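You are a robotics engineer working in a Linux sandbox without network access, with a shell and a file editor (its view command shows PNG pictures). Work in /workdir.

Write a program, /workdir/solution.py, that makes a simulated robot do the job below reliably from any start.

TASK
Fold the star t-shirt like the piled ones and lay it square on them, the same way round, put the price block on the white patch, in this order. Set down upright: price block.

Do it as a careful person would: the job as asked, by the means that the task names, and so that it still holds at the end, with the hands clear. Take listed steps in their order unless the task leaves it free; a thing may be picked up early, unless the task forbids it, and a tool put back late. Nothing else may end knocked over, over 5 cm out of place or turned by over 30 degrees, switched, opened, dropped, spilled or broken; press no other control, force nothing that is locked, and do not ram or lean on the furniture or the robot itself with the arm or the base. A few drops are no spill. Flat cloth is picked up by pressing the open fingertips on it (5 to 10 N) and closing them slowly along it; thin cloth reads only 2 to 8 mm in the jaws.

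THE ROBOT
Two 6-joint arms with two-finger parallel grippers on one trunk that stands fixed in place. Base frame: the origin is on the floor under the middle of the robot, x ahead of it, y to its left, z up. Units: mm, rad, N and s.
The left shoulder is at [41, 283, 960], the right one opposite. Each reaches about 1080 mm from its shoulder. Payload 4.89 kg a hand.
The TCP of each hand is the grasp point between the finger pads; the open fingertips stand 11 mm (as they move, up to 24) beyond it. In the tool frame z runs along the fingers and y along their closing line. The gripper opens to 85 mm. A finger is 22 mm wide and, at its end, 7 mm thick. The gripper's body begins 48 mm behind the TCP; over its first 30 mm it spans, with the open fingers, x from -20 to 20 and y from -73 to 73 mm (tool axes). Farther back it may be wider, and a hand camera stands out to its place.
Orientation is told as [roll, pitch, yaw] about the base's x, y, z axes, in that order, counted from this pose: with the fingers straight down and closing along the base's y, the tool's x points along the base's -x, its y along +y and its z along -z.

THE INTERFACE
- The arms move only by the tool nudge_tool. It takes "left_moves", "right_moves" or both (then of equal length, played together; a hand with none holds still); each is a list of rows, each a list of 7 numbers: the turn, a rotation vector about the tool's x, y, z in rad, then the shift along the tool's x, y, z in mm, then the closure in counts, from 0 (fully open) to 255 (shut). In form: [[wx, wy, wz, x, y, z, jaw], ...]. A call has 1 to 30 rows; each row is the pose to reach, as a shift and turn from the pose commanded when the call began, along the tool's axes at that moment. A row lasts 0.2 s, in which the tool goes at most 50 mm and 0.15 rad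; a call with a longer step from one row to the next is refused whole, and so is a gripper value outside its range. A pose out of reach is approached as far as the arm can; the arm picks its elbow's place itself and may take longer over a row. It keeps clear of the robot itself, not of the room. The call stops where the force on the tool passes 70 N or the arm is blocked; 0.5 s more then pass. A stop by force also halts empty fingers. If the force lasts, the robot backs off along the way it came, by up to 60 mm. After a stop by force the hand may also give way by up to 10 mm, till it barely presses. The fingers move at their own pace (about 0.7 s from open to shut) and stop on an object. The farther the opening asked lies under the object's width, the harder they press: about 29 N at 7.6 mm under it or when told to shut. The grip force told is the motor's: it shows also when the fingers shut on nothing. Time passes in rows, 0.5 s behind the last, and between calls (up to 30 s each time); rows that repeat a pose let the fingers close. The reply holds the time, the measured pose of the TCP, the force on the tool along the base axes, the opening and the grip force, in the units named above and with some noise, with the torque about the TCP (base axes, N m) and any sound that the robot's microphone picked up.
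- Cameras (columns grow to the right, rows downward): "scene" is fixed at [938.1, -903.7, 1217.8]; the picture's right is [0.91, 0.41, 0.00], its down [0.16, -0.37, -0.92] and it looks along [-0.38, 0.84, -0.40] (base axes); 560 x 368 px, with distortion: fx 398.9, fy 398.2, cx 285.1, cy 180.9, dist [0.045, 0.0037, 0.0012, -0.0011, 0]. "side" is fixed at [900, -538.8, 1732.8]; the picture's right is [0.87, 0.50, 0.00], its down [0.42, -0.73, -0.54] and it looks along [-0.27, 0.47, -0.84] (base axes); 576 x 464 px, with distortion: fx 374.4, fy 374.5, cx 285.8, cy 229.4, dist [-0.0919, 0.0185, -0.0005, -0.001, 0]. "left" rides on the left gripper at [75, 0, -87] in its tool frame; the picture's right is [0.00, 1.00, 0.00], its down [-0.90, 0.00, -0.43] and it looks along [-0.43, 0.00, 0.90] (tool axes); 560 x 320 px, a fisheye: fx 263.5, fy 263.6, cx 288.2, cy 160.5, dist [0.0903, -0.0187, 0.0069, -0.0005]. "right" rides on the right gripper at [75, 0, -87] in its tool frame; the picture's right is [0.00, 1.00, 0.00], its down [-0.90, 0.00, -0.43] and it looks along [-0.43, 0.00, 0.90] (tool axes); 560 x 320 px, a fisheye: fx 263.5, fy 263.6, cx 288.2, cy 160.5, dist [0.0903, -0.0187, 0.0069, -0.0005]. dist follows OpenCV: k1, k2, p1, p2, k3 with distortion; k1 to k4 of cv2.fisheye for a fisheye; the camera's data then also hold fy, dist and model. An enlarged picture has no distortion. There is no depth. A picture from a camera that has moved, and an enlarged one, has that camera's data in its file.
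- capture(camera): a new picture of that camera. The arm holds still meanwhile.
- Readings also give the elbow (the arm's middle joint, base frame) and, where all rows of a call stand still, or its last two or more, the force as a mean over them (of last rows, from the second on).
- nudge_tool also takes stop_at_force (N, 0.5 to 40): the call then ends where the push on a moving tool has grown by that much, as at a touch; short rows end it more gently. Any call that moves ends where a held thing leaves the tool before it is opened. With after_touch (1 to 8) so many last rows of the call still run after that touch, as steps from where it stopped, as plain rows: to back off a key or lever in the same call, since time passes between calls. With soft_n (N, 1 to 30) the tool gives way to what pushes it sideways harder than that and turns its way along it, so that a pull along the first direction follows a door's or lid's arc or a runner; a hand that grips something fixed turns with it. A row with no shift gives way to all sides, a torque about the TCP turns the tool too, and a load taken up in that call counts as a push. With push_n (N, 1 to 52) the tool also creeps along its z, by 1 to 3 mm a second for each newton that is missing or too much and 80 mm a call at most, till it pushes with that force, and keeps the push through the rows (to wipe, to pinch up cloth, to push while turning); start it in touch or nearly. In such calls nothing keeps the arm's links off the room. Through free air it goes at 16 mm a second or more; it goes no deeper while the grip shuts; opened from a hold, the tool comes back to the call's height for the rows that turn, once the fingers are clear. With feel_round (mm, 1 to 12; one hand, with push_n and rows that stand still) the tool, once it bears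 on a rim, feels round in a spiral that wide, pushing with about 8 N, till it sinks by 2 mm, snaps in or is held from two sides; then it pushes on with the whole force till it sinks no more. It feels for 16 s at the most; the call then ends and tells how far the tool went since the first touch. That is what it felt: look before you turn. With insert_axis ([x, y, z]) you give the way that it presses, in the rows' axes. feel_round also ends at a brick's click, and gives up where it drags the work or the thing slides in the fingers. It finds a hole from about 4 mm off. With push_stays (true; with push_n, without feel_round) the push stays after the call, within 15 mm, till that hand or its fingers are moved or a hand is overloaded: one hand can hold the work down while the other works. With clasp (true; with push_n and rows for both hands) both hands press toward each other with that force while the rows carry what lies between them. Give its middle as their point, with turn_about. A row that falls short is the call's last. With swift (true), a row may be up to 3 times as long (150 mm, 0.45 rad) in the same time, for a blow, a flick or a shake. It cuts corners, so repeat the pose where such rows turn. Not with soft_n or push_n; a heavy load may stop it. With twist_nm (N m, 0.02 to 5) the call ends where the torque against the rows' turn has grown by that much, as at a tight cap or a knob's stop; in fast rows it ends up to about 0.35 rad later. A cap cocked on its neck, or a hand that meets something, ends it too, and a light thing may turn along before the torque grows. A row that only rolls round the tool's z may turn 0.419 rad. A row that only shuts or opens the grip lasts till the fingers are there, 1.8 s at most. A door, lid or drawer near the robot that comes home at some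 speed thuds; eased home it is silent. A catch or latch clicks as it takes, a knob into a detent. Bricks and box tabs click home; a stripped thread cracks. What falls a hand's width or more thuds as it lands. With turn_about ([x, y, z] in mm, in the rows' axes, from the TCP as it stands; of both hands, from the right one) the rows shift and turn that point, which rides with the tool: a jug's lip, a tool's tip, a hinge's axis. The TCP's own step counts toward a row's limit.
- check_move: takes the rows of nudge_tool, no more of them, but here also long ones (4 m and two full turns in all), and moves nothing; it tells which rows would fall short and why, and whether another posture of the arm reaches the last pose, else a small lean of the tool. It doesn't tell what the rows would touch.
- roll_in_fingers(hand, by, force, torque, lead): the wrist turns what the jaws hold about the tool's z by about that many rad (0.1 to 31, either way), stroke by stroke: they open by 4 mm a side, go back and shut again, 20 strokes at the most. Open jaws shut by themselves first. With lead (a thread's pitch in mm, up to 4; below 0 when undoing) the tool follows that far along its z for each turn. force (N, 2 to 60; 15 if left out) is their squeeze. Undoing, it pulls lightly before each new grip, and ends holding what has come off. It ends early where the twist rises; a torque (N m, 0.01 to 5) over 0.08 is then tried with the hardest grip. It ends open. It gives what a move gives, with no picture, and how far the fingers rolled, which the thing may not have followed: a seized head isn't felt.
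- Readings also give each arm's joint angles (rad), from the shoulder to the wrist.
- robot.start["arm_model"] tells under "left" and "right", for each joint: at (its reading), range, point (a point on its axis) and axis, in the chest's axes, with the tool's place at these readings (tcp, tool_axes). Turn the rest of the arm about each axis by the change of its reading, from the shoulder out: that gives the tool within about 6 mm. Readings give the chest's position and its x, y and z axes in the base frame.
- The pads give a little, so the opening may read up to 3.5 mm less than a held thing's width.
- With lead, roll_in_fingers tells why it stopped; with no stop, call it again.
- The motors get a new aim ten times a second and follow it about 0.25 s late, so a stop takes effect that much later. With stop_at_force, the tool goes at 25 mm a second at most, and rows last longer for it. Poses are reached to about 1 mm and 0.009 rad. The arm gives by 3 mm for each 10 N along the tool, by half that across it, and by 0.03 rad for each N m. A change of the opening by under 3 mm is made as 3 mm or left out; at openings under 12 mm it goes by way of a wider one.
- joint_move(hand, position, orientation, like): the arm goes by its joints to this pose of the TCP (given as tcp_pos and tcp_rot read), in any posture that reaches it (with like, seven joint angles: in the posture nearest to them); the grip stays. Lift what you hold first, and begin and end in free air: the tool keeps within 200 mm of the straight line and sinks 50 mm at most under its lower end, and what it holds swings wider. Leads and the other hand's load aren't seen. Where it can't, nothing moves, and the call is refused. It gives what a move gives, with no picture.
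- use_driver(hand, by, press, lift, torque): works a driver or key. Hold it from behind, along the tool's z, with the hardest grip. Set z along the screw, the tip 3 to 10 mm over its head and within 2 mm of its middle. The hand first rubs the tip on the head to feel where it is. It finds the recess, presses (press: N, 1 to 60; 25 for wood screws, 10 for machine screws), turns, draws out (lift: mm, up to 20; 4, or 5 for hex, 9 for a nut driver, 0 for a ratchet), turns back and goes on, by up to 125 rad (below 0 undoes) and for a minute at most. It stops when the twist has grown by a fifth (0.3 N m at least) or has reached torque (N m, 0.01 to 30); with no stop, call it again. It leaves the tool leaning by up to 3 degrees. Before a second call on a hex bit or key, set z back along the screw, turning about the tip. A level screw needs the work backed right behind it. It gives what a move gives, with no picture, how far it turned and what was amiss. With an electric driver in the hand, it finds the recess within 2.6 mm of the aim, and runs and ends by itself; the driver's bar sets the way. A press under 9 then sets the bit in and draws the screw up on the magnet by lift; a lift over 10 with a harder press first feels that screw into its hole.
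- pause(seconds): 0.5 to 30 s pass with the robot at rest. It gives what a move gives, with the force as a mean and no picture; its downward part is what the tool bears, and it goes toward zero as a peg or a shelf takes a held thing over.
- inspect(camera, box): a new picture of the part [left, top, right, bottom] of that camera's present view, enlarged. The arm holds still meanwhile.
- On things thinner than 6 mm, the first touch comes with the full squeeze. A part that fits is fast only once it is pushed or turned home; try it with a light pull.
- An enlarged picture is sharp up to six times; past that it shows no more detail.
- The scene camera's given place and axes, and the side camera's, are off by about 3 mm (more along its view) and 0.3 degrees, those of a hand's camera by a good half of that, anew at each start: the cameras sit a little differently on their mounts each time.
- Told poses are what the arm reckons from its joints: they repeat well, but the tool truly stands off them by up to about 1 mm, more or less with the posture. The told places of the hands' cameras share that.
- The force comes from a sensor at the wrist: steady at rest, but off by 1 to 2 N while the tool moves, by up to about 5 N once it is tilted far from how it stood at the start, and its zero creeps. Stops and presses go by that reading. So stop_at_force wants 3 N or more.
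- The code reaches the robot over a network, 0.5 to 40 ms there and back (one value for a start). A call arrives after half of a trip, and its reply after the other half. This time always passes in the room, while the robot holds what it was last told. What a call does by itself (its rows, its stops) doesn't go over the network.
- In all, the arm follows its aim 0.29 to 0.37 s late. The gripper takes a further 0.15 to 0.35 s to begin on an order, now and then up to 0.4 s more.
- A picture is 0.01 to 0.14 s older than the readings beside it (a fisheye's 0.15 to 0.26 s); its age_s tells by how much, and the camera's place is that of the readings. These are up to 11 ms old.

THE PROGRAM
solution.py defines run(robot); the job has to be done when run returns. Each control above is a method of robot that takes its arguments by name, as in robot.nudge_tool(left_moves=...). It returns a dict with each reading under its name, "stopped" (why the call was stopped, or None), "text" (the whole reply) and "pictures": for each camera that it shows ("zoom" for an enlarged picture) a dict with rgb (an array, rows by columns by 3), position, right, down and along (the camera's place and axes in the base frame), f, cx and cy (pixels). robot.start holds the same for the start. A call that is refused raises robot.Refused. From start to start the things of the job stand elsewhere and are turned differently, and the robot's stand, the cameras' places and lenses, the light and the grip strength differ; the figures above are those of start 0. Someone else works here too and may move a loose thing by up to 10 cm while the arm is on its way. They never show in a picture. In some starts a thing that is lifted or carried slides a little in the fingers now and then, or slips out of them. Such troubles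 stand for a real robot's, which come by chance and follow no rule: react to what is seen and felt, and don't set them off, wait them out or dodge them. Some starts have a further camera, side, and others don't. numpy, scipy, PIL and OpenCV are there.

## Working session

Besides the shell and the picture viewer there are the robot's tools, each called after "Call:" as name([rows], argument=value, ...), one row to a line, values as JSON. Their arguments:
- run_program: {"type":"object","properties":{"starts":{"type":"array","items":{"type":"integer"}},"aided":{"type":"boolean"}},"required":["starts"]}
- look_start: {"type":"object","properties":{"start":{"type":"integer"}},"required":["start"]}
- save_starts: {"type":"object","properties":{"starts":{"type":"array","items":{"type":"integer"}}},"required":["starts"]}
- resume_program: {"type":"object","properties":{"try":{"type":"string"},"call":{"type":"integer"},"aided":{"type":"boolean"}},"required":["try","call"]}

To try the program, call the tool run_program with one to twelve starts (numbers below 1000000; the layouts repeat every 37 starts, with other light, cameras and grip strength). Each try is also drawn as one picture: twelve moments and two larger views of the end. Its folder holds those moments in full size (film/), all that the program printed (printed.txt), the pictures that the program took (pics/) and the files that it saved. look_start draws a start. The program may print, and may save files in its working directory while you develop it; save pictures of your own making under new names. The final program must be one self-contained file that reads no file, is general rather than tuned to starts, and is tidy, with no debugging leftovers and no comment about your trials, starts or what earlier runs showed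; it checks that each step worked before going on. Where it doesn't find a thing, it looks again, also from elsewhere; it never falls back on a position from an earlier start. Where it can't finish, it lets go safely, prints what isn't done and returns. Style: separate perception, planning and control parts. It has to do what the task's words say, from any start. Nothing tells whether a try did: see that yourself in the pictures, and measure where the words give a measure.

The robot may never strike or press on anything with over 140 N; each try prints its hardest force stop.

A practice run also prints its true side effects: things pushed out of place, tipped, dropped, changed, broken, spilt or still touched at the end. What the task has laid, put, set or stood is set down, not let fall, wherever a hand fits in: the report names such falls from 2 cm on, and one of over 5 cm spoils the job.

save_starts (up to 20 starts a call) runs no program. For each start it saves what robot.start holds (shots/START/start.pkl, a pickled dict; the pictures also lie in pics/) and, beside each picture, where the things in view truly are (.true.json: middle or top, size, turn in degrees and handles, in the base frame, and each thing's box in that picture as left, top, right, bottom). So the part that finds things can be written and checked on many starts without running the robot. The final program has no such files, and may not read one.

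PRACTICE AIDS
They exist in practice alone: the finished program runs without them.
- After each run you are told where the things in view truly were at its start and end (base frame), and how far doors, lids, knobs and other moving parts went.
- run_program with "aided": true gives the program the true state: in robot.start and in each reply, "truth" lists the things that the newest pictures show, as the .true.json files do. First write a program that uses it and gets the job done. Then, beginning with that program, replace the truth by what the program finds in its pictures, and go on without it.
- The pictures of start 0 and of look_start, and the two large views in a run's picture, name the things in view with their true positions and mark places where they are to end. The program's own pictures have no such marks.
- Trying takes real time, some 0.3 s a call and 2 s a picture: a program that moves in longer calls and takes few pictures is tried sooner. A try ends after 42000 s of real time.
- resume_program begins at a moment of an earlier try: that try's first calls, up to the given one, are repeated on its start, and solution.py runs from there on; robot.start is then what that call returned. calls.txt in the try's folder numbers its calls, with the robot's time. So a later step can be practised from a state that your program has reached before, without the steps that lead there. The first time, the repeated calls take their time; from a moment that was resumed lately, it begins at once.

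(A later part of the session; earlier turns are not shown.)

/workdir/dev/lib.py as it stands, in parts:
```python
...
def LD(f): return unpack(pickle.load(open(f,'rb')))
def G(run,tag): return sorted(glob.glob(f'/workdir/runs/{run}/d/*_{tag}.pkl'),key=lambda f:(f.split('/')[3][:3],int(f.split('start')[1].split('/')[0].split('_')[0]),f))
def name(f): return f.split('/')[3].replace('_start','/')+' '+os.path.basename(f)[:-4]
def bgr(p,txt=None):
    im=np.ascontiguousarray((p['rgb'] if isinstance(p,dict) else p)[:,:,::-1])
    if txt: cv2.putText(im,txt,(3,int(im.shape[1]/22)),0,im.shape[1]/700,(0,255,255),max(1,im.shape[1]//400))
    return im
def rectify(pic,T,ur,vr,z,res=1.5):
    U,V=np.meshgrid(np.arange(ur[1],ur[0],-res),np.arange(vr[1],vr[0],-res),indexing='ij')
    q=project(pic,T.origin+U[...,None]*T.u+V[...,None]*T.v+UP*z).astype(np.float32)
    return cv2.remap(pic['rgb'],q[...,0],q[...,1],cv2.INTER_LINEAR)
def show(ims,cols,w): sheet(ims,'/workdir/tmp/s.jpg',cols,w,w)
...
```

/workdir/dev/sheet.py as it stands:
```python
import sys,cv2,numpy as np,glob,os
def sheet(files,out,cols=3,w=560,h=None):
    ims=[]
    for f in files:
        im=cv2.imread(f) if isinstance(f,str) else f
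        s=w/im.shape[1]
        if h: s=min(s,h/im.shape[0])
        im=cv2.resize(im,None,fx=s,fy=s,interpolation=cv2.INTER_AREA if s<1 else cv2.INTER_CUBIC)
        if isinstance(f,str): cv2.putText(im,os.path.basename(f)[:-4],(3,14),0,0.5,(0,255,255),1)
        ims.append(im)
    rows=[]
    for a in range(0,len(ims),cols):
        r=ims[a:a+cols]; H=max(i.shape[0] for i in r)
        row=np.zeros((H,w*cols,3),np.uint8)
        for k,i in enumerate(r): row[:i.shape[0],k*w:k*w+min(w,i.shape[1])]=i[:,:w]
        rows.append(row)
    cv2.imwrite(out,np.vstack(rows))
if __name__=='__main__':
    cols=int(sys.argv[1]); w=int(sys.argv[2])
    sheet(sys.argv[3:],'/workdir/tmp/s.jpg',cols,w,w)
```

Call:
run_program(starts=[1556,1600,1645,1669,1713,1762,1781,1826,1875,1894,1940,1987], aided=true)

```text
start 1556: the program ran to its end; ended at 128 s after 69 calls; force stops 0; side effects: none; picture: runs/013_start1556/film.png
truly, at the start (base frame, mm): blue star t-shirt middle [855.0, 419.0, 778.0], its own corners (two of the hem, then the upper outer ends) [[791.0, 395.0, 746.0], [843.0, 414.0, 745.0], [914.0, 341.0, 745.0], [771.0, 475.0, 749.0]], the middle of its top edge [940.0, 446.0, 745.0], 21% lying open; price block middle [712.0, -428.0, 755.0], turned 123.0 degrees; white patch top [654.0, -197.0, 748.0], turned -92.0 degrees; folded blue t-shirt middle [826.0, -209.0, 779.0], turned -91.0 degrees; black stall board middle [792.0, -203.0, 744.0], turned -92.0 degrees; folded blue t-shirt middle [836.0, -207.0, 758.0], turned -94.0 degrees; white tub middle [850.0, 414.0, 780.0], turned -70.0 degrees
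truly, at the end (base frame, mm): blue star t-shirt middle [831.0, -215.0, 802.0], its own corners (two of the hem, then the upper outer ends) [[879.0, -126.0, 797.0], [879.0, -290.0, 791.0], [781.0, -224.0, 806.0], [713.0, -166.0, 800.0]], the middle of its top edge [907.0, -201.0, 829.0], 30% lying open; price block middle [712.0, -428.0, 755.0], turned 123.0 degrees; white patch top [654.0, -197.0, 748.0], turned -92.0 degrees; folded blue t-shirt middle [826.0, -209.0, 779.0], turned -91.0 degrees; folded blue t-shirt middle [836.0, -207.0, 758.0], turned -94.0 degrees; black stall board middle [792.0, -203.0, 744.0], turned -92.0 degrees; white tub middle [850.0, 589.0, 780.0], turned -90.0 degrees

start 1600: the program ran to its end; ended at 131 s after 69 calls; force stops 0; side effects: none; picture: runs/013_start1600/film.png
truly, at the start (base frame, mm): blue star t-shirt middle [674.0, 296.0, 778.0], its own corners (two of the hem, then the upper outer ends) [[607.0, 311.0, 746.0], [662.0, 299.0, 745.0], [681.0, 199.0, 745.0], [634.0, 389.0, 749.0]], the middle of its top edge [760.0, 273.0, 745.0], 21% lying open; price block middle [586.0, -537.0, 755.0], turned 58.0 degrees; white patch top [558.0, -324.0, 748.0], turned -92.0 degrees; white tub middle [667.0, 295.0, 780.0], turned -103.0 degrees; folded blue t-shirt middle [730.0, -335.0, 779.0], turned -91.0 degrees; black stall board middle [695.0, -329.0, 744.0], turned -92.0 degrees; folded blue t-shirt middle [740.0, -332.0, 758.0], turned -93.0 degrees
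truly, at the end (base frame, mm): blue star t-shirt middle [736.0, -339.0, 805.0], its own corners (two of the hem, then the upper outer ends) [[822.0, -261.0, 794.0], [774.0, -372.0, 791.0], [651.0, -474.0, 747.0], [708.0, -266.0, 804.0]], the middle of its top edge [814.0, -341.0, 824.0], 30% lying open; price block middle [586.0, -537.0, 755.0], turned 58.0 degrees; white patch top [558.0, -324.0, 748.0], turned -92.0 degrees; folded blue t-shirt middle [730.0, -335.0, 779.0], turned -91.0 degrees; white tub middle [687.0, 461.0, 780.0], turned -90.0 degrees; folded blue t-shirt middle [740.0, -332.0, 758.0], turned -93.0 degrees; black stall board middle [695.0, -329.0, 744.0], turned -92.0 degrees; grey tub middle [999.0, -420.0, 780.0], turned -90.0 degrees; tea towel middle [1004.0, -437.0, 767.0], its own corners [[980.0, -397.0, 745.0], [1091.0, -402.0, 751.0], [1111.0, -463.0, 824.0], [920.0, -551.0, 752.0]], 23% lying open

start 1645: the program ran to its end; ended at 125 s after 72 calls; force stops 0; side effects: none; picture: runs/013_start1645/film.png
truly, at the start (base frame, mm): blue star t-shirt middle [829.0, 508.0, 778.0], its own corners (two of the hem, then the upper outer ends) [[760.0, 501.0, 746.0], [816.0, 506.0, 745.0], [866.0, 417.0, 745.0], [762.0, 584.0, 749.0]], the middle of its top edge [918.0, 512.0, 745.0], 21% lying open; price block middle [689.0, -299.0, 755.0], turned 116.0 degrees; white patch top [605.0, -115.0, 748.0], turned -94.0 degrees; folded blue t-shirt middle [777.0, -131.0, 779.0], turned -92.0 degrees; black stall board middle [742.0, -124.0, 744.0], turned -94.0 degrees; folded blue t-shirt middle [787.0, -130.0, 758.0], turned -95.0 degrees; white tub middle [823.0, 504.0, 780.0], turned -84.0 degrees
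truly, at the end (base frame, mm): blue star t-shirt middle [774.0, -140.0, 804.0], its own corners (two of the hem, then the upper outer ends) [[869.0, -38.0, 781.0], [823.0, -223.0, 791.0], [727.0, -169.0, 809.0], [747.0, -53.0, 806.0]], the middle of its top edge [849.0, -131.0, 828.0], 27% lying open; price block middle [689.0, -299.0, 755.0], turned 116.0 degrees; white patch top [605.0, -115.0, 748.0], turned -94.0 degrees; folded blue t-shirt middle [777.0, -131.0, 779.0], turned -92.0 degrees; folded blue t-shirt middle [787.0, -130.0, 758.0], turned -95.0 degrees; black stall board middle [742.0, -124.0, 744.0], turned -94.0 degrees; white tub middle [804.0, 670.0, 780.0], turned -90.0 degrees; grey tub middle [1049.0, -220.0, 780.0], turned -90.0 degrees; tea towel middle [1054.0, -237.0, 767.0], its own corners [[1030.0, -197.0, 745.0], [1141.0, -202.0, 751.0], [1161.0, -263.0, 824.0], [970.0, -351.0, 752.0]], 23% lying open

start 1669: the program ran to its end; ended at 132 s after 69 calls; force stops 0; side effects: none; picture: runs/013_start1669/film.png
truly, at the start (base frame, mm): blue star t-shirt middle [850.0, 315.0, 778.0], its own corners (two of the hem, then the upper outer ends) [[789.0, 283.0, 746.0], [839.0, 309.0, 745.0], [919.0, 246.0, 745.0], [759.0, 360.0, 749.0]], the middle of its top edge [930.0, 353.0, 745.0], 20% lying open; price block middle [784.0, -497.0, 755.0], turned 84.0 degrees; white patch top [699.0, -272.0, 748.0], turned -89.0 degrees
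truly, at the end (base frame, mm): blue star t-shirt middle [864.0, -283.0, 801.0], its own corners (two of the hem, then the upper outer ends) [[948.0, -202.0, 791.0], [924.0, -362.0, 759.0], [809.0, -343.0, 799.0], [826.0, -203.0, 812.0]], the middle of its top edge [940.0, -256.0, 814.0], 28% lying open; price block middle [784.0, -497.0, 755.0], turned 84.0 degrees; white patch top [699.0, -272.0, 748.0], turned -89.0 degrees; folded blue t-shirt middle [871.0, -272.0, 779.0], turned -87.0 degrees; white tub middle [847.0, 514.0, 780.0], turned -90.0 degrees; folded blue t-shirt middle [882.0, -267.0, 758.0], turned -90.0 degrees; black stall board middle [836.0, -268.0, 744.0], turned -89.0 degrees

start 1713: the program ran to its end; ended at 132 s after 69 calls; force stops 0; side effects: none; picture: runs/013_start1713/film.png
truly, at the start (base frame, mm): blue star t-shirt middle [785.0, 418.0, 778.0], its own corners (two of the hem, then the upper outer ends) [[716.0, 420.0, 746.0], [772.0, 418.0, 745.0], [809.0, 323.0, 745.0], [730.0, 502.0, 749.0]], the middle of its top edge [874.0, 409.0, 745.0], 21% lying open; price block middle [631.0, -388.0, 755.0], turned 78.0 degrees; white patch top [562.0, -170.0, 748.0], turned -90.0 degrees; white tub middle [779.0, 415.0, 780.0], turned -92.0 degrees; folded blue t-shirt middle [734.0, -175.0, 779.0], turned -89.0 degrees; black stall board middle [699.0, -170.0, 744.0], turned -90.0 degrees; folded blue t-shirt middle [744.0, -171.0, 758.0], turned -91.0 degrees
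truly, at the end (base frame, mm): blue star t-shirt middle [741.0, -195.0, 803.0], its own corners (two of the hem, then the upper outer ends) [[844.0, -123.0, 794.0], [789.0, -264.0, 790.0], [679.0, -239.0, 808.0], [698.0, -106.0, 795.0]], the middle of its top edge [806.0, -176.0, 813.0], 26% lying open; price block middle [631.0, -388.0, 755.0], turned 78.0 degrees; white patch top [561.0, -170.0, 748.0], turned -90.0 degrees; folded blue t-shirt middle [734.0, -175.0, 779.0], turned -89.0 degrees; folded blue t-shirt middle [744.0, -171.0, 758.0], turned -91.0 degrees; black stall board middle [699.0, -170.0, 744.0], turned -90.0 degrees; white tub middle [762.0, 615.0, 780.0], turned -90.0 degrees; grey tub middle [999.0, -270.0, 780.0], turned -90.0 degrees; tea towel middle [1004.0, -287.0, 767.0], its own corners [[980.0, -247.0, 745.0], [1091.0, -252.0, 751.0], [1111.0, -313.0, 824.0], [920.0, -401.0, 752.0]], 23% lying open

start 1762: the program ran to its end; ended at 132 s after 72 calls; force stops 0; side effects: none; picture: runs/013_start1762/film.png
truly, at the start (base frame, mm): blue star t-shirt middle [758.0, 439.0, 778.0], its own corners (two of the hem, then the upper outer ends) [[690.0, 440.0, 746.0], [746.0, 438.0, 745.0], [784.0, 344.0, 745.0], [701.0, 522.0, 749.0]], the middle of its top edge [847.0, 432.0, 745.0], 21% lying open; price block middle [626.0, -395.0, 755.0], turned 108.0 degrees; white patch top [558.0, -173.0, 748.0], turned -91.0 degrees; white tub middle [752.0, 436.0, 780.0], turned -91.0 degrees; folded blue t-shirt middle [730.0, -180.0, 779.0], turned -89.0 degrees; black stall board middle [696.0, -175.0, 744.0], turned -91.0 degrees; folded blue t-shirt middle [740.0, -177.0, 758.0], turned -92.0 degrees
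truly, at the end (base frame, mm): blue star t-shirt middle [742.0, -183.0, 803.0], its own corners (two of the hem, then the upper outer ends) [[795.0, -98.0, 794.0], [797.0, -222.0, 791.0], [672.0, -295.0, 765.0], [661.0, -65.0, 764.0]], the middle of its top edge [803.0, -169.0, 819.0], 30% lying open; price block middle [626.0, -395.0, 755.0], turned 108.0 degrees; white patch top [558.0, -173.0, 748.0], turned -91.0 degrees; folded blue t-shirt middle [730.0, -180.0, 779.0], turned -89.0 degrees; folded blue t-shirt middle [740.0, -177.0, 758.0], turned -92.0 degrees; black stall board middle [696.0, -175.0, 744.0], turned -91.0 degrees; white tub middle [752.0, 612.0, 780.0], turned -90.0 degrees; grey tub middle [999.0, -270.0, 780.0], turned -90.0 degrees; tea towel middle [1004.0, -287.0, 767.0], its own corners [[980.0, -247.0, 745.0], [1091.0, -252.0, 751.0], [1111.0, -313.0, 824.0], [920.0, -401.0, 752.0]], 23% lying open

start 1781: the program ran to its end; ended at 131 s after 69 calls; force stops 0; side effects: none; picture: runs/013_start1781/film.png
truly, at the start (base frame, mm): blue star t-shirt middle [823.0, 370.0, 778.0], its own corners (two of the hem, then the upper outer ends) [[756.0, 386.0, 746.0], [811.0, 372.0, 745.0], [828.0, 272.0, 745.0], [785.0, 463.0, 749.0]], the middle of its top edge [908.0, 344.0, 745.0], 21% lying open; price block middle [764.0, -429.0, 755.0], turned 62.0 degrees; white patch top [705.0, -199.0, 748.0], turned -92.0 degrees; folded blue t-shirt middle [877.0, -210.0, 779.0], turned -91.0 degrees; black stall board middle [842.0, -204.0, 744.0], turned -92.0 degrees; folded blue t-shirt middle [887.0, -207.0, 758.0], turned -93.0 degrees
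truly, at the end (base frame, mm): blue star t-shirt middle [870.0, -215.0, 805.0], its own corners (two of the hem, then the upper outer ends) [[985.0, -158.0, 793.0], [944.0, -241.0, 793.0], [835.0, -290.0, 801.0], [835.0, -155.0, 805.0]], the middle of its top edge [943.0, -210.0, 837.0], 26% lying open; price block middle [764.0, -429.0, 755.0], turned 62.0 degrees; white patch top [705.0, -199.0, 748.0], turned -92.0 degrees; folded blue t-shirt middle [877.0, -210.0, 779.0], turned -91.0 degrees; white tub middle [836.0, 586.0, 780.0], turned -90.0 degrees; folded blue t-shirt middle [887.0, -207.0, 758.0], turned -93.0 degrees; black stall board middle [842.0, -204.0, 744.0], turned -92.0 degrees

start 1826: the program ran to its end; ended at 131 s after 69 calls; force stops 0; side effects: none; picture: runs/013_start1826/film.png
truly, at the start (base frame, mm): blue star t-shirt middle [830.0, 491.0, 778.0], its own corners (two of the hem, then the upper outer ends) [[764.0, 471.0, 746.0], [818.0, 487.0, 745.0], [884.0, 409.0, 745.0], [750.0, 553.0, 749.0]], the middle of its top edge [916.0, 512.0, 745.0], 21% lying open; price block middle [772.0, -360.0, 755.0], turned 99.0 degrees; white patch top [712.0, -170.0, 748.0], turned -90.0 degrees
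truly, at the end (base frame, mm): blue star t-shirt middle [891.0, -175.0, 801.0], its own corners (two of the hem, then the upper outer ends) [[1011.0, -90.0, 767.0], [945.0, -248.0, 791.0], [862.0, -267.0, 762.0], [832.0, -162.0, 809.0]], the middle of its top edge [953.0, -167.0, 820.0], 31% lying open; price block middle [772.0, -360.0, 755.0], turned 99.0 degrees; white patch top [711.0, -170.0, 748.0], turned -90.0 degrees; folded blue t-shirt middle [884.0, -175.0, 779.0], turned -89.0 degrees; white tub middle [841.0, 615.0, 780.0], turned -90.0 degrees; folded blue t-shirt middle [894.0, -171.0, 758.0], turned -91.0 degrees; black stall board middle [849.0, -170.0, 744.0], turned -90.0 degrees

start 1875: the program ran to its end; ended at 134 s after 69 calls; force stops 0; side effects: none; picture: runs/013_start1875/film.png
truly, at the start (base frame, mm): blue star t-shirt middle [787.0, 305.0, 778.0], its own corners (two of the hem, then the upper outer ends) [[719.0, 316.0, 746.0], [775.0, 307.0, 745.0], [800.0, 208.0, 745.0], [742.0, 395.0, 749.0]], the middle of its top edge [874.0, 286.0, 745.0], 21% lying open; price block middle [764.0, -478.0, 755.0], turned 77.0 degrees; white patch top [654.0, -236.0, 748.0], turned -93.0 degrees; folded blue t-shirt middle [826.0, -248.0, 779.0], turned -91.0 degrees; black stall board middle [792.0, -242.0, 744.0], turned -93.0 degrees; folded blue t-shirt middle [836.0, -247.0, 758.0], turned -94.0 degrees; white tub middle [780.0, 303.0, 780.0], turned -99.0 degrees
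truly, at the end (base frame, mm): blue star t-shirt middle [834.0, -250.0, 805.0], its own corners (two of the hem, then the upper outer ends) [[887.0, -164.0, 791.0], [884.0, -315.0, 791.0], [787.0, -359.0, 761.0], [725.0, -122.0, 767.0]], the middle of its top edge [891.0, -238.0, 826.0], 29% lying open; price block middle [764.0, -478.0, 755.0], turned 77.0 degrees; white patch top [654.0, -236.0, 748.0], turned -93.0 degrees; folded blue t-shirt middle [826.0, -248.0, 779.0], turned -91.0 degrees; white tub middle [783.0, 549.0, 780.0], turned -90.0 degrees; folded blue t-shirt middle [836.0, -247.0, 758.0], turned -94.0 degrees; black stall board middle [792.0, -242.0, 744.0], turned -93.0 degrees; grey tub middle [1099.0, -370.0, 780.0], turned -90.0 degrees; tea towel middle [1104.0, -387.0, 767.0], its own corners [[1080.0, -347.0, 745.0], [1191.0, -352.0, 751.0], [1211.0, -413.0, 824.0], [1020.0, -501.0, 752.0]], 23% lying open

start 1894: the program ran to its end; ended at 131 s after 69 calls; force stops 0; side effects: none; picture: runs/013_start1894/film.png
truly, at the start (base frame, mm): blue star t-shirt middle [743.0, 419.0, 778.0], its own corners (two of the hem, then the upper outer ends) [[674.0, 416.0, 746.0], [730.0, 418.0, 745.0], [774.0, 326.0, 745.0], [682.0, 499.0, 749.0]], the middle of its top edge [832.0, 417.0, 745.0], 21% lying open; price block middle [723.0, -347.0, 755.0], turned 93.0 degrees; white patch top [654.0, -140.0, 748.0], turned -89.0 degrees; white tub middle [737.0, 415.0, 780.0], turned -88.0 degrees; folded blue t-shirt middle [826.0, -141.0, 779.0], turned -88.0 degrees; black stall board middle [791.0, -137.0, 744.0], turned -89.0 degrees; folded blue t-shirt middle [837.0, -136.0, 758.0], turned -90.0 degrees
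truly, at the end (base frame, mm): blue star t-shirt middle [834.0, -132.0, 803.0], its own corners (two of the hem, then the upper outer ends) [[904.0, -41.0, 771.0], [875.0, -178.0, 792.0], [804.0, -255.0, 749.0], [789.0, -55.0, 810.0]], the middle of its top edge [905.0, -128.0, 824.0], 30% lying open; price block middle [723.0, -347.0, 755.0], turned 93.0 degrees; white patch top [654.0, -140.0, 748.0], turned -89.0 degrees; folded blue t-shirt middle [826.0, -141.0, 779.0], turned -88.0 degrees; white tub middle [785.0, 645.0, 780.0], turned -90.0 degrees; folded blue t-shirt middle [837.0, -135.0, 758.0], turned -90.0 degrees; black stall board middle [791.0, -137.0, 744.0], turned -89.0 degrees

start 1940: the program ran to its end; ended at 129 s after 69 calls; force stops 0; side effects: none; picture: runs/013_start1940/film.png
truly, at the start (base frame, mm): blue star t-shirt middle [779.0, 353.0, 778.0], its own corners (two of the hem, then the upper outer ends) [[716.0, 327.0, 746.0], [768.0, 348.0, 745.0], [841.0, 277.0, 745.0], [694.0, 406.0, 749.0]], the middle of its top edge [864.0, 383.0, 745.0], 21% lying open; price block middle [695.0, -414.0, 755.0], turned 97.0 degrees; white patch top [606.0, -222.0, 748.0], turned -85.0 degrees; white tub middle [775.0, 348.0, 780.0], turned -68.0 degrees; folded blue t-shirt middle [778.0, -214.0, 779.0], turned -84.0 degrees; black stall board middle [743.0, -212.0, 744.0], turned -85.0 degrees; folded blue t-shirt middle [790.0, -205.0, 758.0], turned -87.0 degrees
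truly, at the end (base frame, mm): blue star t-shirt middle [776.0, -210.0, 805.0], its own corners (two of the hem, then the upper outer ends) [[898.0, -149.0, 796.0], [847.0, -283.0, 791.0], [715.0, -312.0, 769.0], [729.0, -166.0, 812.0]], the middle of its top edge [856.0, -182.0, 815.0], 27% lying open; price block middle [695.0, -414.0, 755.0], turned 97.0 degrees; white patch top [606.0, -222.0, 748.0], turned -85.0 degrees; folded blue t-shirt middle [778.0, -214.0, 779.0], turned -84.0 degrees; folded blue t-shirt middle [790.0, -205.0, 758.0], turned -87.0 degrees; white tub middle [776.0, 563.0, 780.0], turned -90.0 degrees; black stall board middle [743.0, -212.0, 744.0], turned -85.0 degrees; grey tub middle [1049.0, -320.0, 780.0], turned -90.0 degrees; tea towel middle [1054.0, -337.0, 767.0], its own corners [[1030.0, -297.0, 745.0], [1141.0, -302.0, 751.0], [1161.0, -363.0, 824.0], [970.0, -451.0, 752.0]], 23% lying open

start 1987: the program ran to its end; ended at 78 s after 39 calls; force stops 0; side effects: fair tee is still touched; picture: runs/013_start1987/film.png
truly, at the start (base frame, mm): blue star t-shirt middle [858.0, 350.0, 778.0], its own corners (two of the hem, then the upper outer ends) [[794.0, 325.0, 746.0], [847.0, 345.0, 745.0], [919.0, 273.0, 745.0], [773.0, 405.0, 749.0]], the middle of its top edge [943.0, 378.0, 745.0], 21% lying open; price block middle [793.0, -474.0, 755.0], turned 105.0 degrees; white patch top [709.0, -247.0, 748.0], turned -89.0 degrees; folded blue t-shirt middle [881.0, -249.0, 779.0], turned -88.0 degrees; black stall board middle [846.0, -245.0, 744.0], turned -89.0 degrees; folded blue t-shirt middle [891.0, -245.0, 758.0], turned -91.0 degrees; white tub middle [854.0, 345.0, 780.0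], turned -68.0 degrees
truly, at the end (base frame, mm): blue star t-shirt middle [765.0, 106.0, 745.0], its own corners (two of the hem, then the upper outer ends) [[904.0, 312.0, 757.0], [687.0, 309.0, 764.0], [752.0, 44.0, 741.0], [980.0, -6.0, 748.0]], the middle of its top edge [741.0, -88.0, 742.0], 78% lying open; price block middle [793.0, -474.0, 755.0], turned 105.0 degrees; white patch top [709.0, -247.0, 748.0], turned -89.0 degrees; black stall board middle [846.0, -245.0, 744.0], turned -89.0 degrees; folded blue t-shirt middle [881.0, -249.0, 779.0], turned -88.0 degrees; folded blue t-shirt middle [891.0, -245.0, 758.0], turned -91.0 degrees; white tub middle [853.0, 538.0, 780.0], turned -90.0 degrees
```

```bash
cd /workdir; cat > tmp/v.py <<'E'
import sys; sys.path.insert(0,'/workdir/dev')
from lib import *
run=sys.argv[1]; ims=[]
fs=G(run+'*','piled'); fs=fs[int(sys.argv[2]):int(sys.argv[3])]
for f in fs:
    s=f.split('/')[3]
    for g in G(s,'strip'):
        d=LD(g); ims.append(bgr(rectify(d['pics'][1],d['T'],(-90,250),(120,620),745,1.5),name(g)))
    for tag in ('over','rev'):
        for g in G(s,tag): ims.append(bgr(LD(g)['pics'][1],name(g)))
    d=LD(f); ims.append(bgr(rectify(d['pics'][1],d['T'],(-160,160),(-170,170),800,1),name(f)))
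    for g in G(s,'end'): ims.append(bgr(LD(g)['pics'][1],name(g)))
show(ims,5,330)
E
python3 tmp/v.py 013 0 6; cp tmp/s.jpg tmp/s1.jpg; python3 tmp/v.py 013 6 12; grep -h "^{\|strip size\|^W .* a \|hem at" runs/013*/log.txt | cut -c1-150; tail -12 runs/013_start1987/log.txt | cut -c1-200
```

```text
{'skew': 20, 'zl': 145, 'inset': 30}
strip size 445.25 ang -89.2 edges [[-93.0, 79.0], [-92.0, 83.0], [-92.0, 90.0], [-92.0, 93.0], [-92.0, 91.0]] truth [[-418.8, 20.6], [-439.7, -43.1], 
W 111.24 a -48.0 off -2.32
hem at 105 end at 62.0 62.0
{'skew': 20, 'zl': 165, 'inset': 30}
strip size 443.35 ang -87.91 edges [[-97.0, 83.0], [-94.0, 94.0], [-96.0, 97.0], [-98.0, 93.0], [-92.0, 81.0]] truth [[-410.0, 6.3], [-426.1, -24.1], 
W 124.61 a -46.47 off -3.98
hem at 105 end at 63.53 63.53
{'skew': 20, 'zl': 145, 'inset': 18}
strip size 442.75 ang -89.43 edges [[-84.0, 81.0], [-85.0, 86.0], [-87.0, 88.0], [-88.0, 85.0], [-87.0, 84.0]] truth [[-423.6, 15.4], [-434.0, -30.5],
W 130.69 a -57.82 off -2.49
hem at 105 end at 52.18 52.18
{'skew': 20, 'zl': 165, 'inset': 18}
strip size 452.4 ang -90.59 edges [[-93.0, 89.0], [-92.0, 92.0], [-93.0, 91.0], [-93.0, 93.0], [-94.0, 93.0]] truth [[-435.7, 44.7], [-434.8, -42.3], 
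W 146.1 a -57.78 off -0.99
hem at 75 end at 52.22 52.22
{'skew': 20, 'zl': 145, 'inset': 30}
strip size 447.06 ang -88.98 edges [[-92.0, 78.0], [-94.0, 91.0], [-95.0, 96.0], [-95.0, 94.0], [-92.0, 96.0]] truth [[-427.8, 55.6], [-440.0, -66.2],
W 117.29 a -47.1 off -1.89
hem at 105 end at 62.9 62.9
{'skew': 20, 'zl': 165, 'inset': 30}
strip size 447.68 ang -91.66 edges [[-88.0, 90.0], [-90.0, 95.0], [-92.0, 94.0], [-95.0, 94.0], [-95.0, 95.0]] truth [[-427.6, 37.0], [-436.2, -45.3],
W 118.81 a -47.82 off -0.65
hem at 105 end at 62.18 62.18
{'skew': 20, 'zl': 145, 'inset': 18}
strip size 443.71 ang -89.47 edges [[-87.0, 86.0], [-83.0, 87.0], [-84.0, 81.0], [-86.0, 73.0], [-87.0, 65.0]] truth [[-401.2, -22.0], [-431.2, -16.7]
W 135.19 a -61.35 off -1.32
hem at 95 end at 48.65 48.65
{'skew': 20, 'zl': 165, 'inset': 18}
strip size 445.4 ang -90.0 edges [[-85.0, 89.0], [-87.0, 91.0], [-91.0, 92.0], [-91.0, 95.0], [-95.0, 95.0]] truth [[-428.5, 30.2], [-431.5, -72.8], [
W 138.0 a -54.28 off 0.68
hem at 105 end at 55.72 55.72
{'skew': 20, 'zl': 145, 'inset': 30}
strip size 447.33 ang -90.8 edges [[-85.0, 86.0], [-87.0, 89.0], [-89.0, 89.0], [-89.0, 88.0], [-89.0, 88.0]] truth [[-426.8, 21.5], [-437.1, -30.7], 
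W 112.54 a -47.48 off -0.72
hem at 105 end at 62.52 62.52
{'skew': 20, 'zl': 165, 'inset': 30}
strip size 446.43 ang -90.99 edges [[-79.0, 93.0], [-88.0, 100.0], [-96.0, 100.0], [-99.0, 98.0], [-88.0, 99.0]] truth [[-420.6, 34.4], [-436.1, -49.9
W 117.09 a -46.66 off 1.65
hem at 105 end at 63.34 63.34
{'skew': 20, 'zl': 145, 'inset': 18}
strip size 438.26 ang -91.04 edges [[-78.0, 83.0], [-79.0, 84.0], [-82.0, 81.0], [-85.0, 81.0], [-85.0, 86.0]] truth [[-401.8, 34.2], [-435.1, -60.4],
W 123.67 a -56.43 off -1.27
hem at 105 end at 53.57 53.57
{'skew': 20, 'zl': 165, 'inset': 18}
Traceback (most recent call last):
  File "solution.py", line 465, in run
    try: work(Rig(robot))
         ~~~~^^^^^^^^^^^^
  File "solution.py", line 627, in work
    ridge(rig,{'left':(q,30,tool_frame(T.angle+wrap(S.angle+np.pi-T.angle),0))})
    ~~~~~^^^^^^^^^^^^^^^^^^^^^^^^^^^^^^^^^^^^^^^^^^^^^^^^^^^^^^^^^^^^^^^^^^^^^^^
  File "solution.py", line 487, in ridge
    if not rig.holds(h): raise Trouble('empty '+h)
                         ^^^^^^^^^^^^^^^^^^^^^^^^^
<run_path>.Trouble: empty left
```

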